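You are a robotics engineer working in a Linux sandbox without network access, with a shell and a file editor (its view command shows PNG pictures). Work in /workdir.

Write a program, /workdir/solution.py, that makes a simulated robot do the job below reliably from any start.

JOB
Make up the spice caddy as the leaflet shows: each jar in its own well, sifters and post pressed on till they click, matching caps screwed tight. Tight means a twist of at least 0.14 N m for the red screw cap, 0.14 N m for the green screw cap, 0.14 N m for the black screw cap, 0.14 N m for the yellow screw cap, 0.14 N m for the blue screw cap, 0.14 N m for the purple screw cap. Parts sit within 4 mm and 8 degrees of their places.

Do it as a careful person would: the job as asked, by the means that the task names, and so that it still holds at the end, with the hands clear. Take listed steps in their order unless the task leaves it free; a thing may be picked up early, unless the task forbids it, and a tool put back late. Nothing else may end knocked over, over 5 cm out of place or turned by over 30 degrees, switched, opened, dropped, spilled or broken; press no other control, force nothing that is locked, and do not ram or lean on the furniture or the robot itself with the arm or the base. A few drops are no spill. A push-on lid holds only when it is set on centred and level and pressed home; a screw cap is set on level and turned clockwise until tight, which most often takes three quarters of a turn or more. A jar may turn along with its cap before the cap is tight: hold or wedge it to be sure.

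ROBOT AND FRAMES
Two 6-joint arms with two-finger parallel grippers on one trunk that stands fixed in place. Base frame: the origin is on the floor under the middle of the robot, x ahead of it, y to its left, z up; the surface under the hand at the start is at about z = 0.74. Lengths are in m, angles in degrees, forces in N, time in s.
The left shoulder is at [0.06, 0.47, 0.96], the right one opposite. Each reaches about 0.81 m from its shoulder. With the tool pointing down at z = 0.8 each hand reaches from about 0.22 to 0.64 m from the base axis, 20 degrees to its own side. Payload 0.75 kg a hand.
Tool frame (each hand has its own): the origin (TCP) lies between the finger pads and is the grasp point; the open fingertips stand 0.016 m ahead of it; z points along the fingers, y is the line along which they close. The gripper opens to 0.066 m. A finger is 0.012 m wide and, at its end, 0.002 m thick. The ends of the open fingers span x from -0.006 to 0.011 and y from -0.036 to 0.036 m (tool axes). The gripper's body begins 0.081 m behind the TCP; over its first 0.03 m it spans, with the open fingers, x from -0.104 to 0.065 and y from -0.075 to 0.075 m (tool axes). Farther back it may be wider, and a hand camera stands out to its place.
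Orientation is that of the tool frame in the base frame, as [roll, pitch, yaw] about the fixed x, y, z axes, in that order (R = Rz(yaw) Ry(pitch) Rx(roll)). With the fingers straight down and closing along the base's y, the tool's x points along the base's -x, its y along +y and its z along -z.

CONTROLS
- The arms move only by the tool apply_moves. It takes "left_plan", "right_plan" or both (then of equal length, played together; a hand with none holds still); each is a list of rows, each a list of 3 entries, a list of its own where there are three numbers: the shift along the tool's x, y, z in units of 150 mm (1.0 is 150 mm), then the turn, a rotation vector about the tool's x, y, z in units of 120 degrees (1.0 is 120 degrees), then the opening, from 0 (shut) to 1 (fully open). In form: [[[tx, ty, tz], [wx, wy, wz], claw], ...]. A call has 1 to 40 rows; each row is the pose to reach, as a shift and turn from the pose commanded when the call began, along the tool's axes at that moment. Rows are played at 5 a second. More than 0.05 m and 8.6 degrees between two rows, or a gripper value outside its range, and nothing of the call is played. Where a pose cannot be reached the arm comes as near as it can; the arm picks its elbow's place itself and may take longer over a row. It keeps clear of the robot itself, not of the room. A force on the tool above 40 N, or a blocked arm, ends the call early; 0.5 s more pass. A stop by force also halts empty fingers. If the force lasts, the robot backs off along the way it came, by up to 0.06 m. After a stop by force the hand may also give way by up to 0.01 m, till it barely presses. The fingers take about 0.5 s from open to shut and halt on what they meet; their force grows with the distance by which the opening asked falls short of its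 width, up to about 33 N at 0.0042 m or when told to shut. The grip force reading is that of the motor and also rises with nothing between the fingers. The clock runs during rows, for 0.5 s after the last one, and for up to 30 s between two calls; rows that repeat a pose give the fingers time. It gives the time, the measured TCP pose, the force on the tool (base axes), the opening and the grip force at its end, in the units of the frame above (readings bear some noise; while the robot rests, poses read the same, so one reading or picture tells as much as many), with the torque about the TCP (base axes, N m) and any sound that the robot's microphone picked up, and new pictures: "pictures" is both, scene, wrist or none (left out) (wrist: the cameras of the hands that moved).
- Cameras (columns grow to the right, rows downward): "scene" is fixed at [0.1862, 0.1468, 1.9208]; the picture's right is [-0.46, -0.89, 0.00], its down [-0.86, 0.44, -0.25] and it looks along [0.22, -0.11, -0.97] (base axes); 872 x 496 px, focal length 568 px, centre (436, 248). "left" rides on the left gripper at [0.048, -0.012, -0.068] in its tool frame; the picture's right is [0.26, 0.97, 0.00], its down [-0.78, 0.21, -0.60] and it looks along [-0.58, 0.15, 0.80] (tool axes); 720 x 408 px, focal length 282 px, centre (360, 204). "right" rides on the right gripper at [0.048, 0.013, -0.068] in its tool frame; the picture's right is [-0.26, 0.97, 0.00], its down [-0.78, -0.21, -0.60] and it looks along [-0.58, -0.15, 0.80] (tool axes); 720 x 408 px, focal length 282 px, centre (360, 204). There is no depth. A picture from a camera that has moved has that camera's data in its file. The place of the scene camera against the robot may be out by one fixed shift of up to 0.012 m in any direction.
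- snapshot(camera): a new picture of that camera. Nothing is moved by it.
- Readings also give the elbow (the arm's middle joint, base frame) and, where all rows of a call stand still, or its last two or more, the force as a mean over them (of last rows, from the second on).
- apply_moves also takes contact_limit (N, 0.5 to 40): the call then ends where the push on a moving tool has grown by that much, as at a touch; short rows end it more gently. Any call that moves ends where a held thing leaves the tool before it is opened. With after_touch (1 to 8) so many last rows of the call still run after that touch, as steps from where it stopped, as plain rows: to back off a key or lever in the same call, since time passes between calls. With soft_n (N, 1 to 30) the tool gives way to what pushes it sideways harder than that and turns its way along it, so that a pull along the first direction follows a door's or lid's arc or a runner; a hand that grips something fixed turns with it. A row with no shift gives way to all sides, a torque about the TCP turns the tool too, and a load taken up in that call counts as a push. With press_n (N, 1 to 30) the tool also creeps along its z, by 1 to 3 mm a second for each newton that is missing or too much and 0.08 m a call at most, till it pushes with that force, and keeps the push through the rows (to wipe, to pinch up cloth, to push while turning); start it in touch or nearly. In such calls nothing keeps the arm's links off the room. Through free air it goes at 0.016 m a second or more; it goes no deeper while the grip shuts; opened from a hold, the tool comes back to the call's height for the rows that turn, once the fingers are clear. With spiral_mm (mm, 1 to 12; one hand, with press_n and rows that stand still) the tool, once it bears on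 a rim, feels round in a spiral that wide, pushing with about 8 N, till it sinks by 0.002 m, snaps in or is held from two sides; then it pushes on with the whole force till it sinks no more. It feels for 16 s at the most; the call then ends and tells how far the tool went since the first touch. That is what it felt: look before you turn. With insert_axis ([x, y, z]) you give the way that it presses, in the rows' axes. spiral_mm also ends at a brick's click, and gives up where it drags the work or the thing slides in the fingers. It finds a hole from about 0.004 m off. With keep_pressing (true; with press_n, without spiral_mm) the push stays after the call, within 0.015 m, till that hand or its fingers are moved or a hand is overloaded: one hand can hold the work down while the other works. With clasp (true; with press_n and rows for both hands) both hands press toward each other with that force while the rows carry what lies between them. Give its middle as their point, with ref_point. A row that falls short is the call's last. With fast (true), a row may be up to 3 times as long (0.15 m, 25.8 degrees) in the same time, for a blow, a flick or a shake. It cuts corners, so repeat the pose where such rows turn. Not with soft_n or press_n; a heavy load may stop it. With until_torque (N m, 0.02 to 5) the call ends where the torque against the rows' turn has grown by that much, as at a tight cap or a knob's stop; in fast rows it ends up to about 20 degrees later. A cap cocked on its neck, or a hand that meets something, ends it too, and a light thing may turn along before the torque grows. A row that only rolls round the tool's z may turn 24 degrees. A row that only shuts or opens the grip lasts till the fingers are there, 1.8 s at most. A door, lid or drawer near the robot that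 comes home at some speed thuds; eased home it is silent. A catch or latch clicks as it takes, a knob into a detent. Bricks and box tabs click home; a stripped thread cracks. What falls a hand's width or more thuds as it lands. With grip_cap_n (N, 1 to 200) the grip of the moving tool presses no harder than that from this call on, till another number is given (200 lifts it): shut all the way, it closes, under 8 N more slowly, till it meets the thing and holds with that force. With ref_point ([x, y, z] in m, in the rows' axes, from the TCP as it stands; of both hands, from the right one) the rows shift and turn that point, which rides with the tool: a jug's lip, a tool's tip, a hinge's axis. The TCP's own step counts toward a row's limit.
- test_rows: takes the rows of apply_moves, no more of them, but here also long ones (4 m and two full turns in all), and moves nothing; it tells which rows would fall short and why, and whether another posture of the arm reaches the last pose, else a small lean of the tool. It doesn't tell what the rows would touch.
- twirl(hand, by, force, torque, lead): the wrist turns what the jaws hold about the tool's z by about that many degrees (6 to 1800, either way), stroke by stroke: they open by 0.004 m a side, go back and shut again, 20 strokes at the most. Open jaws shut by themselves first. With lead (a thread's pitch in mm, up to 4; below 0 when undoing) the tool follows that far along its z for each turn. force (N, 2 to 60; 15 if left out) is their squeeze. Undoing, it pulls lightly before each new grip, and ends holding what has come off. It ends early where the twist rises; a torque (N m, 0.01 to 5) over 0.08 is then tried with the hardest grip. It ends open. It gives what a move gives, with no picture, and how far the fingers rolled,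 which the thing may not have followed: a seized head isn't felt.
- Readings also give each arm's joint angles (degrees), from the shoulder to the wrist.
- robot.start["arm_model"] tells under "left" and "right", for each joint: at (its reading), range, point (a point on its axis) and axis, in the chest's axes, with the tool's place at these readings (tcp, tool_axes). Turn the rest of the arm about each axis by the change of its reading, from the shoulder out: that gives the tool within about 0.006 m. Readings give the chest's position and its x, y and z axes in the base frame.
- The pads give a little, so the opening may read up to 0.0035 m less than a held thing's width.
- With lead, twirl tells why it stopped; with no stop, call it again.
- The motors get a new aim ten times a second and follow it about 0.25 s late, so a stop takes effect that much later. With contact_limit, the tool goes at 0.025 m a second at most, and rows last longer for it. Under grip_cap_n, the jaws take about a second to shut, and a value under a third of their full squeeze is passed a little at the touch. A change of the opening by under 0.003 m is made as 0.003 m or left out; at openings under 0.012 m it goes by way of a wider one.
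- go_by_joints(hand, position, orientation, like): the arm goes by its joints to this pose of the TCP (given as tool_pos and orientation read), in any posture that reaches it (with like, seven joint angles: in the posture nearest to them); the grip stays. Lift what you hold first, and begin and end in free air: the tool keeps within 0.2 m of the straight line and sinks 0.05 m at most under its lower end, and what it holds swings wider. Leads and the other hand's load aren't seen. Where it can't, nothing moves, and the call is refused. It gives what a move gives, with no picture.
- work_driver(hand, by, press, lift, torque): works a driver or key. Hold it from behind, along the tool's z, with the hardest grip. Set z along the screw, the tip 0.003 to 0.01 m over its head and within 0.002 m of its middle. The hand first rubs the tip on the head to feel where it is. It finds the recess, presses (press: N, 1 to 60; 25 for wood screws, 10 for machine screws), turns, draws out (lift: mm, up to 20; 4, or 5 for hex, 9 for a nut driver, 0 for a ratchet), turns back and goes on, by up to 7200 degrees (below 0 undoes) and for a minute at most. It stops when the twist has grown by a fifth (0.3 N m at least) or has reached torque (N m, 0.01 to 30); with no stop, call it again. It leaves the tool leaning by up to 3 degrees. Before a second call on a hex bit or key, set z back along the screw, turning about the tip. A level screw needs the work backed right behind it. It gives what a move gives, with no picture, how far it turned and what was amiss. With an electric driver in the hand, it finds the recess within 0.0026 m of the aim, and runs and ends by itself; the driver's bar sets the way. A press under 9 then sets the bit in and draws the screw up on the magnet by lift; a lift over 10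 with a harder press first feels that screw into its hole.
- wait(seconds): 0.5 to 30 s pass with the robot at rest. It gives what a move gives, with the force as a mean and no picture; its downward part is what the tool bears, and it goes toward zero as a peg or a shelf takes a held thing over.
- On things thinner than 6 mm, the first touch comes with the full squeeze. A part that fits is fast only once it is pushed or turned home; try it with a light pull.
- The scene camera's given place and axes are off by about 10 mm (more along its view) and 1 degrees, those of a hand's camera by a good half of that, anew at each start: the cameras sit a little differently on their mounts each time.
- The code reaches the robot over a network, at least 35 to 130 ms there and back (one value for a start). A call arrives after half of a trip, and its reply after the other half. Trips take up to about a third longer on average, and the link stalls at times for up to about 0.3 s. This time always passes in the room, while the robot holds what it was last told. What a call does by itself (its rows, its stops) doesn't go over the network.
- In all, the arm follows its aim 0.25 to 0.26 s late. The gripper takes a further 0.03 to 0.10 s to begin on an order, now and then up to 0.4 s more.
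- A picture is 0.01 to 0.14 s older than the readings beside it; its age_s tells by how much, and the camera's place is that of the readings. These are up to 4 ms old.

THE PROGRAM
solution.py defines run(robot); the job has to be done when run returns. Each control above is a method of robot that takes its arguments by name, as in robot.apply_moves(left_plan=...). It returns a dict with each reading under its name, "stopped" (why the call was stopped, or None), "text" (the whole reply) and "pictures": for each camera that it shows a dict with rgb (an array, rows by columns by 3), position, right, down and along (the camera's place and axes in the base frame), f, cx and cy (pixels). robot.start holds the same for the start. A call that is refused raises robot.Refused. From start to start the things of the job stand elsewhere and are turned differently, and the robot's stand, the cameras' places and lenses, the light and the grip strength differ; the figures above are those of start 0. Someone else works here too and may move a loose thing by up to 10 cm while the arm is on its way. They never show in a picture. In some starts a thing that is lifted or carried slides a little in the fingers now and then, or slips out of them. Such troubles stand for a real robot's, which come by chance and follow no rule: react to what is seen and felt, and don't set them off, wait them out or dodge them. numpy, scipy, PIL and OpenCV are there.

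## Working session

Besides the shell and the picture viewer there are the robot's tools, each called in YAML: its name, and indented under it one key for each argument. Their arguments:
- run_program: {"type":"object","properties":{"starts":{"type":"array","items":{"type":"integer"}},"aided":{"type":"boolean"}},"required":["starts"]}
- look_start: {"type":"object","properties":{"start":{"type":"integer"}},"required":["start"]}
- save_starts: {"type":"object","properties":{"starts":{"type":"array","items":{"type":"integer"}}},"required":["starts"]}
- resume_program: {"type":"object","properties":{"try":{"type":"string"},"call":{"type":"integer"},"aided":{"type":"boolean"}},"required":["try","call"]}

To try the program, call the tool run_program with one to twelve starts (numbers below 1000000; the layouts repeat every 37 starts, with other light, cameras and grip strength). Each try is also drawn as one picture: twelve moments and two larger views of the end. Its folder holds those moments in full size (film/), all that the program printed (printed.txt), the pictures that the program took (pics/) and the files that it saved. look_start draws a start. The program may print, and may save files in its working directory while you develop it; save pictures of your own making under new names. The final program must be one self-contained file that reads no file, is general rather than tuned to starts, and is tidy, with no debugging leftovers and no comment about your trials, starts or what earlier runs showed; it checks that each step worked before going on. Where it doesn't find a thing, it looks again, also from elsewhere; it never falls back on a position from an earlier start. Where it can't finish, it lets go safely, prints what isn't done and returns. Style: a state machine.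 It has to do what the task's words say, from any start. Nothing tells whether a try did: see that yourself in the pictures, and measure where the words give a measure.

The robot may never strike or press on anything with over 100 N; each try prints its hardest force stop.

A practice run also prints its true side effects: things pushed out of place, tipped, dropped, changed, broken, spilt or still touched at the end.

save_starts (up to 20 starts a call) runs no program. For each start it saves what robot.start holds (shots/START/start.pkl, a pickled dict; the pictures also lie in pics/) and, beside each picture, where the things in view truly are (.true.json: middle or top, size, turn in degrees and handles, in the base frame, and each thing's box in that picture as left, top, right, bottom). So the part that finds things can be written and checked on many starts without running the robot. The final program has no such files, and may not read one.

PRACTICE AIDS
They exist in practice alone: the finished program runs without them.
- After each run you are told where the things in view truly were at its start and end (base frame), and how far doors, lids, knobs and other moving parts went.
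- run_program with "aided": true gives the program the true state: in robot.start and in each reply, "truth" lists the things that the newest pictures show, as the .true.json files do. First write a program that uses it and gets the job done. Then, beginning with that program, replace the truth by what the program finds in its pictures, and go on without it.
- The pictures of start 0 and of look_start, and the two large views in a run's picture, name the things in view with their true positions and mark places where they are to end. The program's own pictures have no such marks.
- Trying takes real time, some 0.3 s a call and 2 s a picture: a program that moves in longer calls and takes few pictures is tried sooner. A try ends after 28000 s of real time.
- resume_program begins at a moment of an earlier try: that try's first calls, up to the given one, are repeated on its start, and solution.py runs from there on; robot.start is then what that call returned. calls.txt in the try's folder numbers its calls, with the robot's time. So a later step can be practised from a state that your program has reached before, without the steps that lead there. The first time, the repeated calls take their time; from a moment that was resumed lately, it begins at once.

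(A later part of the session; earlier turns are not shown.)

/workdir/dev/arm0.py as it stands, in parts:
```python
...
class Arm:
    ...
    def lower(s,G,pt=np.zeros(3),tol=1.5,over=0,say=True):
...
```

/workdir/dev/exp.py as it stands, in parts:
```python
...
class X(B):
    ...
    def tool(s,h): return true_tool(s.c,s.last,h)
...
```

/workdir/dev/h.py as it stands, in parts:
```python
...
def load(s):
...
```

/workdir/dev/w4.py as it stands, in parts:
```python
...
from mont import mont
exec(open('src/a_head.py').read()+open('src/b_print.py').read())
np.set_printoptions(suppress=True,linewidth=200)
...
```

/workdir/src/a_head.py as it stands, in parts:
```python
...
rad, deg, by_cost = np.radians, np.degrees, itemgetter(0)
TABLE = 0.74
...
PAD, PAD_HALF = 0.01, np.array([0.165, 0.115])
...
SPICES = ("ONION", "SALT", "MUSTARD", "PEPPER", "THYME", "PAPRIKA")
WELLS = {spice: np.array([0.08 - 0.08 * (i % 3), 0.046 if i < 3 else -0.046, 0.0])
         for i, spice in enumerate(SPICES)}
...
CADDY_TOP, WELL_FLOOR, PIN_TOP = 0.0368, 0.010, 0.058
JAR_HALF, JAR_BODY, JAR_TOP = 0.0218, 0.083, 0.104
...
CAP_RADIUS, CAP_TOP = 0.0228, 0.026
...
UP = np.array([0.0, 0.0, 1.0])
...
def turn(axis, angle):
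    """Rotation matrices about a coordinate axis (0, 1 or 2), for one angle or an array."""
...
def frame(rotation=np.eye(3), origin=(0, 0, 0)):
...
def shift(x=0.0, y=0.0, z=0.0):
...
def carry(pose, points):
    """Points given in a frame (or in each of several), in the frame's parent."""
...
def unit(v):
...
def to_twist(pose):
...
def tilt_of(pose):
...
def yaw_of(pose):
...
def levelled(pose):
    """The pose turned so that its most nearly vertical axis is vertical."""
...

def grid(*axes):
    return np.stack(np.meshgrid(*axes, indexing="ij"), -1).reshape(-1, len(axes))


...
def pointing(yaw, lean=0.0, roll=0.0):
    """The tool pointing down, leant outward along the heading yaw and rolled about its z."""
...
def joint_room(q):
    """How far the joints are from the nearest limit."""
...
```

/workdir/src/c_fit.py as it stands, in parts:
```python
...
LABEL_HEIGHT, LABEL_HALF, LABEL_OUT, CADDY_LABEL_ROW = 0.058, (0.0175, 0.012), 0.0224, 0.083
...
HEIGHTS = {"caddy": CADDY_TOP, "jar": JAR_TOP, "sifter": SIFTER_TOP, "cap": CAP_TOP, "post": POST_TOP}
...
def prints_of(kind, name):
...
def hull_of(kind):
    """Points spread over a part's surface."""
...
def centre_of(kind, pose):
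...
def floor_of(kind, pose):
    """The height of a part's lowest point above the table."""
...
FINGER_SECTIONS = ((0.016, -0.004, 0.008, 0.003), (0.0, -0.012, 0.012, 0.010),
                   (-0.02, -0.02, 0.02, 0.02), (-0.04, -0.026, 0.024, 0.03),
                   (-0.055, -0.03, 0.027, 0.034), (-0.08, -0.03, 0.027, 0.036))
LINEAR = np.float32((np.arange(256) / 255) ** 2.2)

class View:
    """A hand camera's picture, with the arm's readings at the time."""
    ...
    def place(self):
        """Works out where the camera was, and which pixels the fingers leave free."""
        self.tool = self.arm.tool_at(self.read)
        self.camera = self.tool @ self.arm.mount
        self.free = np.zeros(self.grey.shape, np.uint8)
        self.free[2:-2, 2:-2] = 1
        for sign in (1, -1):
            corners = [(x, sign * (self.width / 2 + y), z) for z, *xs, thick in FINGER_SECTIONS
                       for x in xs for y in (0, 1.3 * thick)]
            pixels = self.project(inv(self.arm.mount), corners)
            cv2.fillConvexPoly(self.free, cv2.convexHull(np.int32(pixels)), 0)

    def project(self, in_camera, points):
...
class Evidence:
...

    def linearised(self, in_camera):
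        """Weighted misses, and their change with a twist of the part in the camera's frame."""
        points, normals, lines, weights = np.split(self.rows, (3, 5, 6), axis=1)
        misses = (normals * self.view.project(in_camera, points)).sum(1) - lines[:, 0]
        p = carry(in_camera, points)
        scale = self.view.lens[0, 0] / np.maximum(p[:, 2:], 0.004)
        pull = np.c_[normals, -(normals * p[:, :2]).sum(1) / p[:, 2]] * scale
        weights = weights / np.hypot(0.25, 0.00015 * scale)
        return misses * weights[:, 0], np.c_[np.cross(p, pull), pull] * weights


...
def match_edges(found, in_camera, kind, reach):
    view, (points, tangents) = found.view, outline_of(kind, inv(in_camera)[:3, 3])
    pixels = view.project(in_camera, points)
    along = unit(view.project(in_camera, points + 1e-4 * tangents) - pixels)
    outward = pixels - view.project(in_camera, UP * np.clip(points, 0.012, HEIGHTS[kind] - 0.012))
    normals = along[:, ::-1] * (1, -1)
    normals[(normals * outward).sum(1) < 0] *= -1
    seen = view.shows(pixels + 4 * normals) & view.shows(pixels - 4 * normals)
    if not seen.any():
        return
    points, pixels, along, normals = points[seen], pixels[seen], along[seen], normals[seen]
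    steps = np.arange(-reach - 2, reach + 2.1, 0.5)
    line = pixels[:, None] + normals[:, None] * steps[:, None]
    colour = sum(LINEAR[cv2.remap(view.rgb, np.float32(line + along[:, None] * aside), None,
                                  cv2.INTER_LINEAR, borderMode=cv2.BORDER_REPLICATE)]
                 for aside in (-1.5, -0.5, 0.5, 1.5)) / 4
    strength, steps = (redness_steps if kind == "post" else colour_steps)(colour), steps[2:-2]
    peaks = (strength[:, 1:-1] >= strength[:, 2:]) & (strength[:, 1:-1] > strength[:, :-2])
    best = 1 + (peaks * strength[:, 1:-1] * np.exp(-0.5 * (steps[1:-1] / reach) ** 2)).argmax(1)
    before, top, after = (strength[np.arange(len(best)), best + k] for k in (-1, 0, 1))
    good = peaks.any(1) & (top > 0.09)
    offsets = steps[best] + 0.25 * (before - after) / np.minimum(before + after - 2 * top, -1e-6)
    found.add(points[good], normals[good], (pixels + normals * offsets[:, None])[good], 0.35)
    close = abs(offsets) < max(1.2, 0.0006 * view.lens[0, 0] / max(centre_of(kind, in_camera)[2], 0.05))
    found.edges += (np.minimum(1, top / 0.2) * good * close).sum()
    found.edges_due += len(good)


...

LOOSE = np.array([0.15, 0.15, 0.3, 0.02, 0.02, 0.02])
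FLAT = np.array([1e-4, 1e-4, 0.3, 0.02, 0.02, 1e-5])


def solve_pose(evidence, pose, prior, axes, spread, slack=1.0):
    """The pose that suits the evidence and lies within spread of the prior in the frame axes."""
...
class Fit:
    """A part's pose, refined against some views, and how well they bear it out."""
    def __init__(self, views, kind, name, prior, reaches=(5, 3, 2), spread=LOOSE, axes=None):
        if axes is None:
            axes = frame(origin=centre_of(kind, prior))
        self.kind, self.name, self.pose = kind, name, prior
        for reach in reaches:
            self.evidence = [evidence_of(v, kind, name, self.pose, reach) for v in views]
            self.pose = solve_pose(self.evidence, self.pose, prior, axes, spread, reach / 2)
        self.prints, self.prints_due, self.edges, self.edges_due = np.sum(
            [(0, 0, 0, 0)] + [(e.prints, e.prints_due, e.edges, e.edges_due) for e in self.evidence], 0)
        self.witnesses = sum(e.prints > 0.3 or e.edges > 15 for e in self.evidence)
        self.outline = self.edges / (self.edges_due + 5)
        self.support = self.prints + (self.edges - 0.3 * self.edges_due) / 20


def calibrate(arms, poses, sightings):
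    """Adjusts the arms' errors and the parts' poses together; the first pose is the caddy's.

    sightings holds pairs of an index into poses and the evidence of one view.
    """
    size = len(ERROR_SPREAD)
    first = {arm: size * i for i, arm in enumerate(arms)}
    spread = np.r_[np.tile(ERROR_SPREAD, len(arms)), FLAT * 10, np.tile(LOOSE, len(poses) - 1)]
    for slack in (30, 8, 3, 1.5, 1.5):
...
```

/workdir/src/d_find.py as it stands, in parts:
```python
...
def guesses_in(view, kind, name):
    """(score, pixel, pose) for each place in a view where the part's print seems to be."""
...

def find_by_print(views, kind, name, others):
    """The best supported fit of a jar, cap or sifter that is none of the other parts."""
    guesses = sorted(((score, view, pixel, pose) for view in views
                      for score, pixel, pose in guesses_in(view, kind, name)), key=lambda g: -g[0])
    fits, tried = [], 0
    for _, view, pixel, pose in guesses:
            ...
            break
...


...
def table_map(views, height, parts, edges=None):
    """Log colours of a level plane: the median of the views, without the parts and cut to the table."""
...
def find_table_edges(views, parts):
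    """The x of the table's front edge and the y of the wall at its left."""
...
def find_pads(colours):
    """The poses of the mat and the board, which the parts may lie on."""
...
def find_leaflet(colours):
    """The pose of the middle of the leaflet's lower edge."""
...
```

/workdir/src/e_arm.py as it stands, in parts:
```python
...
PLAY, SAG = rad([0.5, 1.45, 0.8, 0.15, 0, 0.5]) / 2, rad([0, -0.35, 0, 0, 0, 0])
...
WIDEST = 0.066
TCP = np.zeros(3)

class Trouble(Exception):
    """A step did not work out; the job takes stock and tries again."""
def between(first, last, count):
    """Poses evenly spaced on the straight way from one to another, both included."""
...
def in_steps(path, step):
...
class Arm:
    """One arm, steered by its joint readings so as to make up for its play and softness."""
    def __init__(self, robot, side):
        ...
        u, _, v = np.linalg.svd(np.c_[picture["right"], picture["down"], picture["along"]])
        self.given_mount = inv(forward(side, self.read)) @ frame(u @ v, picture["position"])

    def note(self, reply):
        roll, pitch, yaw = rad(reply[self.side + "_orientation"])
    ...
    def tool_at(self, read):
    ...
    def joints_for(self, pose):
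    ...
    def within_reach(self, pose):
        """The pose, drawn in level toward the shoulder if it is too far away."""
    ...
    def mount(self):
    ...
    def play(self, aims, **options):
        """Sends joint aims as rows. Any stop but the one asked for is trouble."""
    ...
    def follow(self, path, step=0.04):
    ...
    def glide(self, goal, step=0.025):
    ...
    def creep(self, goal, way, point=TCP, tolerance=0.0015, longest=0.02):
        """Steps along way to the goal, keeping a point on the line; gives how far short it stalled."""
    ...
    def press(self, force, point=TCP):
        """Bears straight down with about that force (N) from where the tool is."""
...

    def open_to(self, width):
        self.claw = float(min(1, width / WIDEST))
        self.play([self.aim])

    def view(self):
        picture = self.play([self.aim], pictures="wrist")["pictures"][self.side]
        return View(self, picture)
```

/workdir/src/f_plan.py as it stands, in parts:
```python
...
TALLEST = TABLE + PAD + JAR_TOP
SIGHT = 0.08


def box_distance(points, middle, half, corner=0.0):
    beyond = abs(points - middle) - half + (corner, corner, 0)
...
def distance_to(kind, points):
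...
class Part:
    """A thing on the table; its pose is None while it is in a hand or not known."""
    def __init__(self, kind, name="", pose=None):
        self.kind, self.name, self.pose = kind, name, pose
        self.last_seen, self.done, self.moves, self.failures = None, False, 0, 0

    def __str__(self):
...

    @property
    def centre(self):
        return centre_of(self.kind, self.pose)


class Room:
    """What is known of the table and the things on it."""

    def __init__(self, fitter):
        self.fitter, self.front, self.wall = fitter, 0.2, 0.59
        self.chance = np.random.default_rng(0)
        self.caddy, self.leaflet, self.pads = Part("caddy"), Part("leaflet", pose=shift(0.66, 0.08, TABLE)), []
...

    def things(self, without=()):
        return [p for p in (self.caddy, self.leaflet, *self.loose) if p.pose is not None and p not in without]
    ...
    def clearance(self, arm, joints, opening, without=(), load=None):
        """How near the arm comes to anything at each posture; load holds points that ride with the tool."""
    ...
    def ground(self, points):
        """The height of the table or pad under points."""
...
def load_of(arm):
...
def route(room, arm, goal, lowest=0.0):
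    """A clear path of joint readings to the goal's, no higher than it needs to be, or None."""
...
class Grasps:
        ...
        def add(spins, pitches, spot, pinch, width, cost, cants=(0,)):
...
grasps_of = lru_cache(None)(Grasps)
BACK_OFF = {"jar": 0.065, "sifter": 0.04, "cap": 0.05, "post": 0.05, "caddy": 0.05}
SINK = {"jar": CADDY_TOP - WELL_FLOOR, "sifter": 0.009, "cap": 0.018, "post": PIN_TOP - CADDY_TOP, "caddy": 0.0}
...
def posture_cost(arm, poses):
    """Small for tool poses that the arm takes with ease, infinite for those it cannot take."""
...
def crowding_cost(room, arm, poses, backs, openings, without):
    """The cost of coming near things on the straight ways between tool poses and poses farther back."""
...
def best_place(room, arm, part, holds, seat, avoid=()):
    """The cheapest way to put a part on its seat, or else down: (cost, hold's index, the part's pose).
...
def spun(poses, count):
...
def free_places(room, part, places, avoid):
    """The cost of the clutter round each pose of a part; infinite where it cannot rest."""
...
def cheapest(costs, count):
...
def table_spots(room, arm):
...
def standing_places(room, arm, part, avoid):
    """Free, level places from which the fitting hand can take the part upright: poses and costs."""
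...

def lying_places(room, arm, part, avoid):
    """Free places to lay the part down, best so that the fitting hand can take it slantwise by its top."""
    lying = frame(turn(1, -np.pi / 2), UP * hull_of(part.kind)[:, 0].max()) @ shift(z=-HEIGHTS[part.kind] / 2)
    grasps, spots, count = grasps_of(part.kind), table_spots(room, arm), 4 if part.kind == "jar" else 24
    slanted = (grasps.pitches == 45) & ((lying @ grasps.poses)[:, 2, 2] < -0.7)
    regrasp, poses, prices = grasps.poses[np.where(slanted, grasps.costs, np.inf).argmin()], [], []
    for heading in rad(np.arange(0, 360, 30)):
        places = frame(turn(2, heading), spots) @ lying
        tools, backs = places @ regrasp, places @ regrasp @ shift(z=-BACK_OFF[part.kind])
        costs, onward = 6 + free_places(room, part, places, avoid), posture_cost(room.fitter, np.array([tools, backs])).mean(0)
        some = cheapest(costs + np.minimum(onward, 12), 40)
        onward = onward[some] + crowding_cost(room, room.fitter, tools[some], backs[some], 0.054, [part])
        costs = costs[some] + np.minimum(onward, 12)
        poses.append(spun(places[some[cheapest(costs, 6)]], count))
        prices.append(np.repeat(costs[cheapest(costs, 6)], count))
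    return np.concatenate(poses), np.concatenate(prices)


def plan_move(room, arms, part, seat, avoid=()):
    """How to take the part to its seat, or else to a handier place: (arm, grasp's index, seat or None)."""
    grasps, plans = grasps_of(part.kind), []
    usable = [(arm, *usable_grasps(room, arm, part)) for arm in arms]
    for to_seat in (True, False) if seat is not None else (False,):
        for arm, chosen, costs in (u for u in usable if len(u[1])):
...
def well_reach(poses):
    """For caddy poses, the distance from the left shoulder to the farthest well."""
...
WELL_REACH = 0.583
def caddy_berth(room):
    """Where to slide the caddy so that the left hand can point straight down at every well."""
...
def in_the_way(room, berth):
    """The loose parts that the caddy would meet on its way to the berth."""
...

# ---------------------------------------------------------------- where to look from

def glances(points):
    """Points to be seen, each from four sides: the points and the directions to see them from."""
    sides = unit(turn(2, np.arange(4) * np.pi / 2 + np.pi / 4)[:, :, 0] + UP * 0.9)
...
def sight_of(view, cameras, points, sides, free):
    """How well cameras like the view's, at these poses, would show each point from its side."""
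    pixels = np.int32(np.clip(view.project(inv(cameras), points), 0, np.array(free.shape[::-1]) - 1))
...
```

```bash
cd /workdir && cat dev/exp.py | head -70; ls runs/014_start6 runs/013_start6 | head -20; tail -25 runs/014_start6/printed.txt | cut -c1-220
```

```text
from cal0 import *
import os
class X(B):
    def __init__(s,robot,tag):
        B.__init__(s,robot);s.rng=np.random.default_rng(1);s.so=sys.stdout;sys.stdout=open('out.txt','w',buffering=1)
        s.park={'left':T(ori(0),[.36,.35,1.02]),'right':T(ori(0),[.36,-.35,1.02])}
        s.g={h:1 if robot.start[h+'_width']>.06 else 0 for h in SH}
        f=f'/workdir/dev/cal_{tag}.pkl'
        if not os.path.exists(f):
            s.go(s.park,pic='both',say=False);s.log=[s.last];s.r.start=s.last;cad=np.array(s.last['truth'][0]['centre'])
            for h in SH: views(s,h,cad,9,s.rng,xmax=cad[0]+.03,roll=90);s.go({h:s.park[h]},pic='none',say=False)
            pickle.dump(calib(s.log,caddyW(s.log[0]))[0],open(f,'wb'))
        s.c=pickle.load(open(f,'rb'))
    def tool(s,h): return true_tool(s.c,s.last,h)
    def mv(s,h,G,n=0,tol=.0012,pic='none',**k):
        R=fk(h,ik(h,G)-s.c[h][0]);r=s.go({h:R},pic='none' if n else pic,say=False,**k)
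        for i in range(n):
            if np.linalg.norm(diff(pose(r,h),R)[:3])<tol*1000: break
            r=s.go({h:R@inv(pose(r,h))@s.cmd[h]},pic='none',say=False,hold=0)
        if n and pic!='none': r=s.go({h:s.cmd[h]},pic=pic,say=False,hold=0)
        if r['stopped']: print('STOP',r['stopped'])
        return r
    def rel(s,h,d,pic='wrist',**k): return s.go({h:T(np.eye(3),d)@s.cmd[h]},pic=pic,say=False,**k)
    def th(s,name,near=None):
        c=[t for t in s.last['truth'] if name in t['name']]
        if not c: return None
        return c[0] if near is None else min(c,key=lambda t:np.linalg.norm(np.array(t['centre'])-near))
    def tell(s,tag,h,name):
        r=s.last;P=s.tool(h)[:3,3];t=s.th(name,P)
        print(tag,r['time'],'tcp',P.round(4),'lag',diff(pose(r,h),s.cmd[h])[:3].round(1),'F',r[h+'_contact_force'],'Mz',r[h+'_ft_torque'][2],'w',r[h+'_width'],r[h+'_gripper_force'],t and (t['centre'],t['yaw'],t['tilt']),r['stopped'] or '',
          {a:b for a,b in r.items() if not a.startswith(('left_','right_','chest')) and a not in('text','time','pictures','truth','stopped') and 'allow' not in a} or '')
    def call(s,fn,h,**k):
        s.last=getattr(s.r,fn)(**k);s.log.append(s.last);s.cmd[h]=pose(s.last,h)
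    def end(s): sys.stdout=s.so;pickle.dump(s.log,open('log.pkl','wb'))
    def pick(s,h,name,p,R,g=1):
        s.mv(h,T(R,[p[0],p[1],.93]),g=g);s.mv(h,T(R,p+[0,0,.05]),pic='wrist');s.mv(h,T(R,p+[0,0,.012]),v=.015,n=2);s.mv(h,T(R,p),n=3,v=.01,pic='wrist');s.tell('at',h,name)
        s.rel(h,[0,0,0],g=0,hold=3);s.tell('shut',h,name);s.mv(h,T(R,[p[0],p[1],.96]),pic='wrist');s.tell('up',h,name)
runs/013_start6:
calls.txt
film
film.png
log.pkl
out.txt
pics
printed.txt
solution.py

runs/014_start6:
calls.txt
film
film.png
log.pkl
out.txt
pics
printed.txt
solution.py
```

```bash
cd /workdir && cat solution.py; python3 - <<'EOF'
import json,glob
f=sorted(glob.glob('shots/0/pics/*scene*.true.json'))[0]
d=json.load(open(f));print(str(d)[:900])
EOF
```

```text
import sys; sys.path.insert(0,'/workdir/dev')
from collect import run
{'time_s': 0.0, 'things': [{'name': 'spice caddy', 'centre': [0.503, 0.112, 0.769], 'size': [0.25, 0.19, 0.058], 'yaw': -90.0, 'tilt': 0, 'foot_top_z': [0.74, 0.798], 'box': [320, 172, 469, 301]}, {'name': 'square paprika jar', 'centre': [0.363, 0.625, 0.762], 'size': [0.044, 0.044, 0.104], 'yaw': 84.0, 'tilt': 90, 'foot_top_z': [0.74, 0.783], 'box': [158, 396, 220, 434]}, {'name': 'square thyme jar', 'centre': [0.312, 0.464, 0.802], 'size': [0.044, 0.044, 0.104], 'yaw': 17.0, 'tilt': 0, 'foot_top_z': [0.75, 0.854], 'box': [249, 386, 291, 419]}, {'name': 'square pepper jar', 'centre': [0.442, 0.569, 0.792], 'size': [0.044, 0.044, 0.104], 'yaw': 6.0, 'tilt': 0, 'foot_top_z': [0.74, 0.844], 'box': [174, 349, 219, 380]}, {'name': 'square mustard jar', 'centre': [0.488, 0.479, 0.802], 'size': [0.044, 0.044, 0.104], 'yaw': -80.0, 'tilt': 0, 'foot_top_z': [0.75, 0.854], 'box': [207, 306, 250, 
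```

```bash
cd /workdir; cat runs/014_start6/solution.py | cut -c1-260; tail -22 runs/014_start6/out.txt | cut -c1-200; cat dev/t8.py | cut -c1-220; cat dev/t10.py | cut -c1-220
```

```text
import sys; sys.path.insert(0,'/workdir/dev')
from arm0 import *
def run(robot):
    b=World(robot,'6');a=b.L;name='green';e6=np.eye(6)[5]
    def roll(d,step=22,**k):
        n=int(abs(d)/step)+1;return a.play([a.aim+e6*rad(d)*(i+1)/n for i in range(n)],**k)
    try:
        a.bias=a.bias+jac(a.h,a.q)[2]*0/STIFF;a.press(0,pic='wrist');b.tell('ease',a,name);tight=0
        for k in range(4):
            a.grip(.9,pic='wrist');b.tell('open',a,name)
            roll(-160-np.degrees(a.aim[5]),pic='wrist');c=np.array(b.th(name)['centre']);x=a.M[:3,0];G=T(ori(np.degrees(np.arctan2(-x[1],-x[0]))),c+[0,0,.002])
            a.line(up(G,.012));a.lower(G,tol=.9)
            a.grip(0,pic='wrist');b.tell('shut',a,name)
            if tight: break
            for i in range(4):
                roll(79,10,pic='wrist',until_torque=.15);b.tell('turn %.1f'%np.degrees(a.aim-a.read)[5],a,name)
                if b.last['stopped']: tight=1;break
        for i in range(25):
            roll(1.5,pic='wrist');b.tell('more %.1f %.1f'%(np.degrees(a.aim-a.read)[5],np.degrees(a.read)[5]),a,name)
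        print(b.th('thyme'),b.th('caddy'))
        for i in range(14):
            roll(-2,pic='wrist');b.tell('undo %.1f %.1f'%(np.degrees(a.aim-a.read)[5],np.degrees(a.read)[5]),a,name)
        a.grip(.9,pic='wrist');b.tell('after',a,name);print(b.th('thyme'),b.th('caddy'))
    finally: b.end()
64 more 1.0 -128.9 395.2 tcp [0.4038 0.0696 0.8509] F [-0.7, -2.0, -0.3] Mz 0.17 w 0.043 ([0.406, 0.077, 0.849], 158.0, 0)  
65 more 1.6 -127.9 396.0 tcp [0.4035 0.0692 0.8511] F [0.9, -2.7, -0.1] Mz 0.33 w 0.0429 ([0.406, 0.077, 0.849], 158.0, 0)  
66 more 1.4 -126.2 396.9 tcp [0.4031 0.0692 0.8511] F [-4.2, 2.3, 0.2] Mz 0.25 w 0.0426 ([0.406, 0.078, 0.849], 158.0, 1)  
67 more 2.0 -125.4 397.7 tcp [0.4026 0.0686 0.8512] F [2.5, -4.1, 0.7] Mz 0.47 w 0.0422 ([0.406, 0.077, 0.849], 158.0, 1)  
68 more 1.8 -123.7 399.0 tcp [0.4022 0.0681 0.8511] F [-2.8, 2.2, -1.1] Mz 0.54 w 0.0418 ([0.405, 0.077, 0.849], 158.0, 0)  
{'name': 'square thyme jar', 'centre': [0.405, 0.077, 0.804], 'size': [0.044, 0.044, 0.104], 'yaw': -93.0, 'tilt': 0, 'foot_top_z': [0.752, 0.856]} {'name': 'spice caddy', 'centre': [0.451, 0.077, 0.7
69 undo 0.4 -124.2 399.9 tcp [0.4023 0.0681 0.8512] F [-5.5, 5.5, -3.0] Mz -0.03 w 0.0419 ([0.406, 0.078, 0.849], 158.0, 0)  
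70 undo -0.0 -125.8 400.7 tcp [0.4029 0.0688 0.8513] F [-3.7, 3.5, -2.4] Mz -0.08 w 0.0419 ([0.406, 0.078, 0.849], 160.0, 0)  
71 undo -0.2 -127.6 401.6 tcp [0.4032 0.0687 0.8514] F [-1.0, 0.8, -3.9] Mz -0.13 w 0.0419 ([0.406, 0.078, 0.85], 162.0, 1)  
72 undo -0.6 -129.2 402.4 tcp [0.403  0.0683 0.8514] F [-0.7, -0.8, -1.7] Mz -0.27 w 0.0418 ([0.405, 0.078, 0.85], 163.0, 1)  
73 undo -0.3 -131.5 403.2 tcp [0.4029 0.068  0.8517] F [-0.5, 0.8, -2.4] Mz -0.34 w 0.0418 ([0.405, 0.078, 0.85], 165.0, 1)  
74 undo -0.5 -133.3 404.1 tcp [0.403  0.0679 0.8518] F [0.0, -0.7, -3.0] Mz -0.33 w 0.0418 ([0.405, 0.078, 0.85], 167.0, 1)  
75 undo -0.6 -135.2 405.1 tcp [0.4033 0.0679 0.8518] F [1.3, -2.1, -2.0] Mz -0.33 w 0.0418 ([0.405, 0.078, 0.85], 168.0, 1)  
76 undo -0.6 -137.2 406.0 tcp [0.4037 0.0678 0.8515] F [3.2, -4.6, -1.7] Mz -0.31 w 0.0418 ([0.405, 0.078, 0.85], 170.0, 1)  
77 undo -0.5 -139.3 406.8 tcp [0.4039 0.0678 0.8515] F [3.1, -4.3, -1.5] Mz -0.29 w 0.0418 ([0.404, 0.078, 0.85], 173.0, 1)  
78 undo -0.6 -141.3 407.7 tcp [0.4042 0.0678 0.8515] F [4.0, -3.3, -2.0] Mz -0.26 w 0.0418 ([0.404, 0.078, 0.85], 175.0, 1)  
79 undo -0.5 -143.3 408.5 tcp [0.4042 0.0681 0.8517] F [-2.5, 3.0, -4.8] Mz -0.27 w 0.0418 ([0.404, 0.078, 0.85], 176.0, 1)  
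80 undo -0.4 -145.4 409.4 tcp [0.4045 0.0683 0.8518] F [-2.9, 3.4, -4.9] Mz -0.26 w 0.0418 ([0.404, 0.078, 0.85], 179.0, 1)  
81 undo -0.1 -147.7 410.2 tcp [0.4048 0.0682 0.8519] F [1.1, -0.2, -3.9] Mz -0.23 w 0.0418 ([0.404, 0.078, 0.85], -179.0, 1)  
82 undo -0.5 -149.3 411.0 tcp [0.405  0.0684 0.8519] F [-0.1, 0.3, -3.7] Mz -0.2 w 0.0418 ([0.404, 0.079, 0.85], -177.0, 1)  
83 after 412.1 tcp [0.404  0.0693 0.8522] F [-0.5, 2.0, -1.5] Mz -0.1 w 0.0598 ([0.405, 0.077, 0.847], -179.0, 0)  
{'name': 'square thyme jar', 'centre': [0.405, 0.077, 0.802], 'size': [0.044, 0.044, 0.104], 'yaw': -89.0, 'tilt': 0, 'foot_top_z': [0.75, 0.854]} {'name': 'spice caddy', 'centre': [0.451, 0.077, 0.76
exec(open('dev/h.py').read())
from types import SimpleNamespace as NS
OUT={}
for s in (list(map(int,sys.argv[1:])) or STARTS):
    L,A,V,TR,P,P0=cal(s);t=time.time();off=(P['caddy','']-P0['caddy',''])[:3,3];known=[NS(kind='caddy',name='',pose=P['caddy',''])];vs=list(V.values());o=[]
    for kind in('cap','jar','sifter'):
        for n in SPICES:
            f=find_by_print(vs,kind,n,known)
            if f is None: o.append(f'MISS {kind} {n}');continue
            known.append(f);c=centre_of(kind,f.pose)-off
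            tr=[t for k,t in TR.items() if k==COL[n]+' screw cap' and kind=='cap' or k==f'square {n.lower()} jar' and kind=='jar' or kind=='sifter' and 'sifter' in k]
            e=min([norm(t['centre']-c) for t in tr],default=-.001)*1000
            if e>8 or f.outline<.72 or f.prints<1.5: o.append(f'{kind} {n} e{e:.0f} p{f.prints:.1f}/{f.prints_due:.0f} o{f.outline:.2f} w{f.witnesses} fl{floor_of(kind,f.pose)*1000:.0f} t{tilt_of(f.pose):.0f}')
    print(s,round(time.time()-t),' | '.join(o));OUT[s]=[(k.kind,k.name,k.pose) for k in known]
if len(sys.argv)<2: pickle.dump(OUT,open('dev/found.pkl','wb'))
exec(open('dev/h.py').read())
from types import SimpleNamespace as NS
F=pickle.load(open('dev/found.pkl','rb'));ims=[];OUT={}
for s in (list(map(int,sys.argv[1:])) or STARTS):
    L,A,V,TR,P,P0=cal(s);t=time.time();known=[NS(kind=k,name=n,pose=p) for k,n,p in F[s]];vs=list(V.values());off=(P['caddy','']-P0['caddy',''])[:3,3]
    e=find_table_edges(vs,known);col=table_map(vs,PAD,known,e);pads=find_pads(col);lf=find_leaflet(col);t1=time.time();f=find_post(vs,known+[NS(kind='leaflet',pose=find_leaflet(table_map(vs,PAD,known,e)))],e)
    print(s,'t%.1f %.1f'%(t1-t,time.time()-t1),np.round(e-off[:2],4),len(pads),f and 'o%.2f w%d fl%.0f t%.0f'%(f.outline,f.witnesses,floor_of('post',f.pose)*1000,tilt_of(f.pose)),f and round(carry(f.pose,hull_of('post'))
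    OUT[s]=dict(parts=F[s]+([('post','',f.pose)] if f else []),edges=e,pads=pads,leaflet=lf)
    im=np.uint8(np.clip(np.exp(col)*1.2,0,255))[...,::-1].copy();px=lambda p:np.int32(np.round((p[:,:2]-MAP_MIDDLE)/MAP_PITCH+MAP_HALF))
    for p in pads: cv2.polylines(im,[px(carry(p,np.array([(1,1,0),(1,-1,0),(-1,-1,0),(-1,1,0)])*np.r_[PAD_HALF,0]))],True,(0,255,0))
    if lf is not None: cv2.polylines(im,[px(carry(lf,[(0,-.21,0),(0,.21,0)]))],False,(0,0,255))
    cv2.polylines(im,[px(np.array([(e[0],-.5),e,(.9,e[1])]))],False,(255,0,0))
    if f: cv2.arrowedLine(im,*map(tuple,px(carry(f.pose,[UP*0,UP*POST_TOP])).tolist()),(0,255,255))
    ims.append(im.transpose(1,0,2)[::-1,::-1])
    if 0:
        for a in range(0,60,4):
            lay=lf@shift(z=.01)@frame(turn(1,rad(a)))@print_at((0,0,.1),(0,-1,0),-UP,.002);st=[];
            for v in vs:
                H=v.lens@inv(v.camera)[:3]@lay;g=np.log(cut_out(v.grey,H,(100,45))+.01);g[cut_out(v.free,H,(100,45))==0]=np.nan;st.append(g-np.nanmean(g))
            print(a,np.nanmean(np.nanstd(st,0)).round(3),end='; ')
        print()
mont(ims,'v/a.png',4,.92)
if len(sys.argv)<2: pickle.dump(OUT,open('dev/rooms.pkl','wb'))
```

```bash
cd /workdir && python3 - <<'EOF'
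s=open('src/f_plan.py').read()
a=s.index('def lying_places');b=s.index('def plan_move')
s=s[:a]+'''def lying_places(room, arm, part, avoid):
    """Free places to lay the part down, best so that the fitting hand can take it slantwise by its top."""
    lying = frame(turn(1, -np.pi / 2), UP * hull_of(part.kind)[:, 0].max()) @ shift(z=-HEIGHTS[part.kind] / 2)
    grasps, spots, count = grasps_of(part.kind), table_spots(room, arm), 4 if part.kind == "jar" else 24
    from_above = (lying @ grasps.poses)[:, 2, 2] < 0.001 - np.sin(rad(grasps.pitches))
    poses, prices = [], []
    for heading in rad(np.arange(0, 360, 30)):
        places = frame(turn(2, heading), spots) @ lying
        clutter = free_places(room, part, places, avoid)
        places, clutter = places[np.isfinite(clutter)], clutter[np.isfinite(clutter)]
        for pitch, price in ((45, 6), (75, 13), (105, 18)):
            tools = places @ grasps.poses[np.where(from_above & (grasps.pitches == pitch), grasps.costs, np.inf).argmin()]
            backs = tools @ shift(z=-BACK_OFF[part.kind])
            costs = price + clutter + posture_cost(room.fitter, np.array([tools, backs])).mean(0)
            some = cheapest(costs, 30)
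            if len(some):
                costs = costs[some] + crowding_cost(room, room.fitter, tools[some], backs[some], 0.054, [part])
                poses += list(spun(places[some[cheapest(costs, 5)]], count))
                prices += list(np.repeat(costs[cheapest(costs, 5)], count))
    return np.reshape(poses, (-1, 4, 4)), np.array(prices)


'''+s[b:]
a=s.index('# ---------------------------------------------------------------- where to look from')
s=s[:a].rstrip()+'\n\n\n'
s=s.replace('''    def things(self, without=()):''','''    def base_of(self, part):
        """The thing that a part is fitted to."""
        below = {"sifter": "jar", "cap": "sifter"}.get(part.kind)
        return self.part(below, part.name) if below else self.caddy

    def seat_of(self, part):
        """The pose in which a part is let go of; a cap has yet to be screwed down from there."""
        place = WELLS[part.name] if part.kind == "jar" else TCP
        return levelled(self.base_of(part).pose @ shift(*place + UP * SEAT_HEIGHT[part.kind]))

    def move_caddy(self, pose):
        for part in self.loose:
            if part.done:
                part.pose = pose @ inv(self.caddy.pose) @ part.pose
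        self.caddy.pose = pose

    def settled(self, kind, pose):
        """The pose, put flat on the table or pad if it all but is."""
        flat = levelled(pose)
        gap = TABLE + floor_of(kind, flat) - self.ground(centre_of(kind, flat))
        return shift(z=-gap) @ flat if abs(gap) < 0.004 and abs(pose[2, :3]).max() > np.cos(rad(FLAT_WITHIN[kind])) else pose

    def things(self, without=()):''')
s=s.replace('''SIGHT = 0.08
''','''SIGHT = 0.08
SEAT_HEIGHT = {"jar": WELL_FLOOR, "sifter": 0.095, "cap": -0.006, "post": CADDY_TOP}
FLAT_WITHIN = {"jar": 5, "sifter": 10, "cap": 8, "post": 2}
''')
open('src/f_plan.py','w').write(s)

s=open('src/d_find.py').read()
s=s.replace('''def find_by_print(views''','''def find_caddy(view):
    """The fit of the caddy to one view, or None."""
    for _, _, pose in guesses_in(view, "caddy", ""):
        fit = Fit([view], "caddy", "", pose, (25, 10, 3))
        if fit.prints > 2.4:
            return fit
    return None


def find_by_print(views''')
open('src/d_find.py','w').write(s)

s=open('src/c_fit.py').read()
s=s.replace('''FLAT = np.array([1e-4, 1e-4, 0.3, 0.02, 0.02, 1e-5])
''','''FLAT = np.array([1e-4, 1e-4, 0.3, 0.02, 0.02, 1e-5])
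RESTING = np.array([0.02, 0.02, 0.2, 0.01, 0.01, 0.0015])
HELD = np.array([0.02, 0.15, 0.06, 0.004, 0.001, 0.004])
''').replace('''LOOSE = np.array(''','''# How far a pose may be from its prior: three turns (rad) and three shifts (m).
LOOSE = np.array(''')
s=s.replace('''def calibrate(arms''','''def best_fit(views, part, priors, reach, spread, axes=None):
    """The fit from that one of several priors which the views bear out best."""
    fits = [Fit(views, part.kind, part.name, prior, (reach, 4, 2, 2), spread, axes) for prior in priors]
    return max(fits, key=lambda fit: fit.support)


def calibrate(arms''')
open('src/c_fit.py','w').write(s)
EOF
cat > src/g_scout.py <<'EOF'
# ---------------------------------------------------------------- looking around

def glances(points):
    """Points to be seen, each from four sides: the points and the directions to see them from."""
    sides = unit(turn(2, np.arange(4) * np.pi / 2 + np.pi / 4)[:, :, 0] + UP * 0.9)
    return np.repeat(points, 4, 0), np.tile(sides, (len(points), 1))


def features_of(part):
    """The points that tell a part's pose, and the directions to see them from."""
    if part.kind == "jar":
        faces = spun(part.pose, 4)
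        points = np.r_[grid((-.016, 0, .016), (-LABEL_OUT,), (LABEL_HEIGHT,)), grid((-.014, .014), (.01,), (JAR_TOP,))]
        return carry(faces, points).reshape(-1, 3), np.repeat(unit(1.1 * UP - faces[:, :3, 1]), len(points), 0)
    if part.kind == "caddy":
        points, sides = glances(np.array([(part.pose @ layout)[:3, 2] for _, layout in prints_of("caddy", "")]))
    else:
        points, sides = glances(carry(part.pose, hull_of(part.kind)[::5]))
    return points, unit(sides + 0.7 * UP)


def sight_of(view, cameras, points, sides, free):
    """How well cameras like the view's, at these poses, would show each point from its side."""
    pixels = np.int32(np.clip(view.project(inv(cameras), points), 0, np.array(free.shape[::-1]) - 1))
    rays = cameras[:, None, :3, 3] - points
    distance = norm(rays, axis=2)
    facing = np.maximum(0, (rays * sides).sum(2) / distance)
    return free[pixels[..., 1], pixels[..., 0]] * facing ** 4 * np.minimum(1, 0.18 / distance) ** 3


def vantages(room, arm, targets, seen, lowest, near, haste):
    """Postures from which the arm's camera adds most to what the seen views show of the targets."""
    (points, sides), chance, count, load = targets, room.chance, 2500, load_of(arm)
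    shown = sum((sight_of(v, v.camera[None], points, sides, v.free)[0] for v in seen), np.zeros(len(points)))
    wanted, free = np.exp(-3 * (shown - shown.min())), cv2.erode(arm.last_view.free, np.ones((21, 21)))
    picked = chance.choice(len(points), count, p=wanted / wanted.sum())
    eyes = points[picked] + unit(sides[picked] + chance.normal(0, 0.35, (count, 3))) * chance.uniform(0.14, 0.3, (count, 1))
    rotations = pointing(*chance.uniform((-np.pi, 0, -np.pi), (np.pi, rad(40), np.pi), (count, 3)).T)
    poses = frame(rotations, eyes - rotations @ arm.mount[:3, 3])
    poses[:, 2, 3] = np.maximum(poses[:, 2, 3], lowest)
    joints = arm.joints_for(poses)
    joints = joints[(joint_room(joints) > rad(6)) & (abs(joints[:, 3]) < rad(70))][:500]
    gains = sight_of(arm.last_view, arm.tool_at(joints) @ arm.mount, points, sides, free) @ wanted
    joints = joints[np.argsort(-gains / (1 + haste * abs(joints - near).max(1)))][:150]
    return joints[room.clearance(arm, joints, WIDEST, load=load) > 0.025][:4]


def borne_out(fit):
    """Whether the views show the part where the fit has it."""
    if fit.kind == "caddy":
        return fit.prints > 2.4
    return fit.outline > 0.5 and (fit.prints > 0.3 or not fit.prints_due)


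class Scout:
    """Moves the arms about the room and keeps what is known of it up to date."""

    def __init__(self, room, arms):
        self.room, self.arms, self.at_work = room, arms, set(arms)
        self.views, self.sightings = [], []

    def missing(self):
        return [p for p in self.room.loose
                if p.pose is None and not p.given_up and all(arm.held is not p for arm in self.arms)]

    def lowest(self):
        """How low a hand may cross the table."""
        return TALLEST + 0.05 if self.missing() else 0.0

    def park(self, arm):
        if arm in self.at_work:
            rest = frame(pointing(0), arm.shoulder * (1, 0.93, 1) + (0.24, 0, 0.07))
            self.follow_route(arm, arm.joints_for(rest))
            self.at_work.remove(arm)

    def follow_route(self, arm, joints):
        path = route(self.room, arm, joints, self.lowest())
        if path is None:
            raise Trouble("there is no clear way")
        arm.follow(path)

    def travel(self, arm, joints):
        """Takes an arm to a posture, the other one being out of its way."""
        for other in self.arms:
            if other is not arm:
                self.park(other)
        self.at_work.add(arm)
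        self.follow_route(arm, joints)

    def look(self, arm, targets, seen, near=None, haste=0.15):
        """A new view that adds to the seen ones."""
        for joints in vantages(self.room, arm, targets, seen, self.lowest(), arm.read if near is None else near, haste):
            if route(self.room, arm, joints, self.lowest()) is not None:
                self.travel(arm, joints)
                break
        view = arm.view()
        if arm.held:
            view.mask(load_of(arm))
        return view

    def calibrate_on_caddy(self, arm):
        """Views the caddy from all round, to learn where it is and what the arm's readings are out by."""
        caddy, seen, count = self.room.caddy, [], 0
        while count < 8:
            if len(seen) > 20:
                raise Trouble("the caddy is not to be seen")
            targets = features_of(caddy) if caddy.pose is not None else glances(grid((.42, .58), (-.1, .05, .2), (TABLE,)))
            seen.append(self.look(arm, targets, seen, haste=0.0))
            fit = find_caddy(seen[-1])
            if fit:
                count += 1
                self.sightings.append((0, fit.evidence[0]))
                guess = caddy.pose if caddy.pose is not None else on_table(fit.pose)
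                caddy.pose, = calibrate(self.arms, [guess], self.sightings)
            D("cal", arm.side, fit and round(fit.prints, 1), deg(arm.read).round(), deg(arm.errors[:6]).round(1))  #D
        self.views += seen
        for view in self.views:
            view.place()

    def scan(self, arm, spots, count):
        """Adds views of those spots of the table that are open to view."""
        room = self.room
        covered = np.min([distance_to(p.kind, carry(inv(p.pose), spots)) for p in (room.caddy, room.leaflet)], 0) < 0
        for _ in range(count):
            self.views.append(self.look(arm, glances(spots[~covered]), self.views))

    def scan_side(self, arm, count):
        across = np.arange(0.05, 0.69, 0.06) if arm.side == "left" else np.arange(0.05, -0.56, -0.06)
        self.scan(arm, grid(np.arange(0.27, 0.76, 0.06), across, (TABLE + 0.03,)), count)

    def find_prints(self):
        for part in self.missing():
            others = [p for p in self.room.things() if p.kind != "leaflet"]
            fit = part.kind != "post" and find_by_print(self.views, part.kind, part.name, others)
            if fit:
                part.pose = self.room.settled(part.kind, fit.pose)
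                D("found", part, fit)  #D

    def find_post(self):
        room, post = self.room, self.room.part("post", "")
        fit = post in self.missing() and find_post(self.views, room.things(), (room.front, room.wall))
        if fit:
            post.pose = room.settled("post", fit.pose)
            D("found", post, fit)  #D

    def map_room(self):
        """Calibrates on all the parts found so far, then makes out the table, the pads and the leaflet."""
        room, sightings = self.room, []
        parts = [p for p in room.things() if prints_of(p.kind, p.name)]
        fits = [Fit(self.views, p.kind, p.name, p.pose, spread=FLAT if p is room.caddy else LOOSE) for p in parts]
        for index, fit in enumerate(fits):
            sightings += [(index, e.of_prints()) for e in fit.evidence if e.prints > 0.3]
        for part, pose in zip(parts, calibrate(self.arms, [fit.pose for fit in fits], sightings)):
            part.pose = pose
        for view in self.views:
            view.place()
        room.front, room.wall = edges = find_table_edges(self.views, parts)
        colours = table_map(self.views, PAD, parts, edges)
        room.pads, leaflet = [Part("pad", pose=pose) for pose in find_pads(colours)], find_leaflet(colours)
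        if leaflet is not None:
            room.leaflet.pose = leaflet
        for part in parts[1:]:
            part.pose = room.settled(part.kind, part.pose)
        D("room", np.round(edges, 3), len(room.pads), leaflet is not None and leaflet[:2, 3].round(3), room)  #D

    def update(self, part, views, spread=RESTING, priors=None):
        """Refines a part's pose if the views show it about where it was; gives the fit, else None."""
        fit = best_fit(views, part, [part.pose] if priors is None else priors, 9, spread)
        if part.kind == "caddy" and not borne_out(fit):
            afresh = find_caddy(views[-1])
            fit = best_fit(views, part, [on_table(afresh.pose)], 9, spread) if afresh else fit
        D(" update", part, fit, "moved", ((fit.pose - part.pose)[:3, 3] * 1e3).round(1))  #D
        if not borne_out(fit):
            return None
        if part.kind == "caddy":
            self.room.move_caddy(fit.pose)
        part.pose = fit.pose
        return fit

    def examine(self, arm, part, views=(), near=None, spread=RESTING):
        """Measures a part from two or more sides; gives the views. A part that is not there goes missing."""
        views, near = list(views), arm.read if near is None else near
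        for _ in range(4):
            views.append(self.look(arm, features_of(part), views, near, haste=0.6))
            fit = len(views) > 1 and self.update(part, views, spread)
            if fit and fit.witnesses > 1 and (part.kind != "caddy" or fit.prints > 4):
                break
        if not fit:
            if part.kind != "caddy" and not part.done:
                part.last_seen, part.pose = part.centre, None
            raise Trouble(f"the {part} is not where it was")
        return views

    def check_hold(self, arm):
        """Measures how the held part sits in the fingers; gives the view, the part masked out."""
        view, part = arm.view(), arm.held
        axis = unit(arm.in_hand[:3, 2] * (1, 0, 1))
        axes = view.tool @ frame(turn(1, np.arctan2(axis[0], axis[2])))
        fit = best_fit([view], part, [view.tool @ arm.in_hand], 6, HELD, axes)
        if fit.outline < 0.7:
            slips = [view.tool @ frame(turn(1, pitch), (x, 0, z)) @ arm.in_hand
                     for pitch, x, z in grid(rad([-24, -12, 0, 12, 24]), (-.006, 0, .006), (-.004, .004, .012))]
            fit = max(fit, best_fit([view], part, slips, 6, HELD, axes), key=lambda f: f.support)
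        D(" hold", part, fit, "slid", (to_twist(inv(view.tool) @ fit.pose @ inv(arm.in_hand)) * np.repeat([57.3, 1e3], 3)).round(1), arm.width)  #D
        if not borne_out(fit):
            raise Trouble(f"the {part} is not to be seen in the hand")
        arm.in_hand = inv(view.tool) @ fit.pose
        view.mask(load_of(arm))
        return view


EOF
cat > src/h_job.py <<'EOF'
# ---------------------------------------------------------------- the job

PRESS_FORCES = (9, 15, 20, 25, 30)
THREAD_DROP, STROKE, TIGHT_TWIST = 0.0045, rad(160), 0.42
MOST_FAILURES = 7


class Job:
    """The state machine: each state is a method that returns the next one."""

    def __init__(self, robot):
        self.arms = [Arm(robot, "right"), Arm(robot, "left")]
        self.arm = self.fitter = self.arms[1]
        self.room = Room(self.fitter)
        self.scout = Scout(self.room, self.arms)
        self.part, self.grasp, self.seat, self.goal, self.avoid = self.room.caddy, 0, None, None, ()
        self.mapped = False

    # ---- taking stock

    def survey(self):
        """Calibrates both arms and finds everything on the table."""
        scout = self.scout
        for arm in self.arms:
            scout.calibrate_on_caddy(arm)
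            scout.scan_side(arm, 10)
        scout.find_prints()
        scout.map_room()
        scout.find_prints()
        scout.find_post()
        self.mapped = True
        return self.choose

    def search(self):
        """Looks for a missing part, first where it was last, then all over the table."""
        scout, part = self.scout, self.part
        if part.last_seen is not None and part.kind != "post":
            self.arm = min(self.arms, key=lambda arm: norm(arm.shoulder - part.last_seen))
            for radius in (0.06, 0.14):
                around = np.linspace(-radius, radius, 5)
                scout.scan(self.arm, grid(around, around, (TABLE + 0.04,)) + part.last_seen * (1, 1, 0), 4)
                scout.find_prints()
                if part.pose is not None:
                    return self.choose
        for self.arm in self.arms:
            scout.scan_side(self.arm, 7)
        scout.find_prints()
        scout.find_post()
        if part.pose is None:
            part.failures += 2
            raise Trouble(f"the {part} is nowhere to be seen")
        return self.choose

    def choose(self):
        """Takes up the next part in the leaflet's order."""
        room, missing = self.room, self.scout.missing()
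        if room.caddy.given_up:
            return self.finish
        if not self.mapped:
            return self.survey
        if missing:
            self.part = missing[0]
            return self.search
        self.scout.views, self.scout.sightings = [], []
        due = [p for p in room.loose if not p.done and not p.given_up and (room.base_of(p).done or room.base_of(p) is room.caddy)]
        if not due:
            return self.finish
        if well_reach(room.caddy.pose) > WELL_REACH and not any(p.done for p in room.loose[3:]):
            return self.make_room
        self.part = min(due, key=lambda p: (p.step, p.failures // 2 + p.moves // 2, tilt_of(p.pose) > 45))
        self.seat, self.avoid = room.seat_of(self.part), ()
        return self.check if self.misfit()[0] < 0.006 else self.plan

    def make_room(self):
        """Clears the caddy's way, then has it slid within the fitting hand's reach."""
        self.part, self.seat, self.avoid = self.room.caddy, caddy_berth(self.room), ()
        if self.seat is None:
            raise Trouble("there is no room for the caddy within reach")
        blockers = [p for p in in_the_way(self.room, self.seat) if p.failures < 2]
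        D("berth", self.seat[:2, 3].round(3), *blockers)  #D
        if blockers:
            self.part = min(blockers, key=lambda p: (p.failures, tilt_of(p.pose) > 45))
            self.seat, self.avoid = None, between(self.room.caddy.pose, self.seat, 4)
        return self.plan

    # ---- fetching a part

    def plan(self):
        """Settles the arm and the grasp; if the part is hemmed in, a neighbour is moved instead."""
        room, part = self.room, self.part
        neighbours = sorted((p for p in room.loose if p.pose is not None and not p.done and p is not part),
                            key=lambda p: norm(p.centre - part.centre))
        aside = [*self.avoid, shift(*part.centre[:2], TABLE)]
        for mover, seat, avoid in [(part, self.seat, self.avoid)] + [(p, None, aside) for p in neighbours[:2]]:
            mover.last_seen = mover.centre
            plan = norm(mover.centre - part.centre) < 0.15 and plan_move(room, self.arms, mover, seat, avoid)
            if plan:
                part.failures += mover is not part
                self.part, self.avoid, (self.arm, self.grasp, self.seat) = mover, avoid, plan
                return self.approach
        raise Trouble(f"there is no way to take the {part}")

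    def approach(self):
        """Looks at the part from just before it and brings the open fingers round it."""
        arm, part, grasps, views = self.arm, self.part, grasps_of(self.part.kind), []
        grasp, back = grasps.poses[self.grasp], shift(z=-BACK_OFF[part.kind])
        stops = arm.joints_for(part.pose @ grasp @ back @ frame(origin=[(.035, 0, -.015), (.025, 0, 0), (-.03, 0, -.01), TCP]))
        handy = (joint_room(stops) > 0) & (self.room.clearance(arm, stops, WIDEST) > 0.015)
        for joints in [*stops[:-1][handy[:-1]][:1], stops[-1]]:
            self.scout.travel(arm, joints)
            views.append(arm.view())
        fit = self.scout.update(part, views)
        if not fit or not fit.evidence[-1].telling:
            self.scout.examine(arm, part, views[-1:])
            self.scout.travel(arm, arm.joints_for(part.pose @ grasp @ back))
        if norm(part.centre - part.last_seen) > 0.012:
            return self.choose
        arm.open_to(grasps.openings[self.grasp])
        goal = part.pose @ grasp
        if arm.creep(goal, goal[:3, 2]) > 0.004:
            raise Trouble(f"the fingers did not get round the {part}")
        return self.take

    def take(self):
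        arm, part, grasps = self.arm, self.part, grasps_of(self.part.kind)
        arm.open_to(0)
        D(" grip", arm.width)  #D
        if abs(arm.width - grasps.widths[self.grasp]) > 0.005:
            raise Trouble(f"the fingers did not close on the {part}")
        if part.kind == "caddy":
            return self.slide
        arm.held, arm.in_hand = part, inv(grasps.squared[self.grasp])
        self.goal, part.pose = part.pose, None
        arm.glide(shift(z=0.025) @ arm.pose, 0.012)
        return self.deliver

    def slide(self):
        arm, caddy = self.arm, self.part
        hold, bias = inv(caddy.pose) @ arm.pose, arm.bias
        try:
            for _ in range(2):
                arm.glide(self.seat @ hold, 0.01)
        finally:
            arm.bias = bias
            self.room.move_caddy(on_table(arm.pose @ inv(hold)))
        self.let_go()
        self.scout.examine(arm, caddy)
        caddy.moves += 1
        caddy.failures += caddy.moves > 2
        return self.choose

    def deliver(self):
        """Decides, from how the part really sits in the hand, whether it goes to its seat or is put down."""
        arm, part = self.arm, self.part
        self.scout.check_hold(arm)
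        hold = inv(arm.in_hand)[None], np.array([arm.width]), np.zeros(1)
        if self.seat is not None:
            goal = best_place(self.room, arm, part, hold, self.room.seat_of(part))[2]
            if goal is not None:
                self.goal = goal
                return self.insert
        goal = best_place(self.room, arm, part, hold, None, self.avoid)[2]
        self.goal = self.goal if goal is None else goal
        return self.put_down

    def put_down(self):
        arm, part = self.arm, self.part
        self.scout.travel(arm, self.above_goal(0.025))
        self.scout.check_hold(arm)
        short = arm.creep(shift(z=-0.002) @ self.goal @ inv(arm.in_hand), -UP, centre_of(part.kind, arm.in_hand), 0.004)
        if short > 0.012:
            raise Trouble(f"something is under the {part}")
        part.moves += 1
        self.let_go()
        part.pose = self.room.settled(part.kind, part.pose)
        if not self.scout.update(part, [arm.view()]):
            self.scout.examine(arm, part)
        return self.choose

    # ---- fitting it

    def insert(self):
        """Measures the seat afresh and lowers the part onto it."""
        arm, part, room = self.arm, self.part, self.room
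        sink, on_seat = SINK[part.kind], inv(room.seat_of(part)) @ self.goal
        self.scout.examine(arm, room.base_of(part), near=self.above_goal(sink + 0.02))
        self.goal = room.seat_of(part) @ on_seat
        self.scout.travel(arm, self.above_goal(sink + 0.02))
        arm.sounds = ""
        for aside in ((0, 0), (0, 0), (.002, 0), (-.002, 0), (0, .002), (0, -.002)):
            self.scout.check_hold(arm)
            goal, foot = shift(*aside) @ self.goal @ inv(arm.in_hand), arm.in_hand[:3, 3]
            arm.creep(shift(z=sink + 0.003) @ goal, -UP, foot, 0.0008)
            arm.creep(shift(z=sink - 0.005) @ goal, -UP, foot, 0.0015, 0.004)
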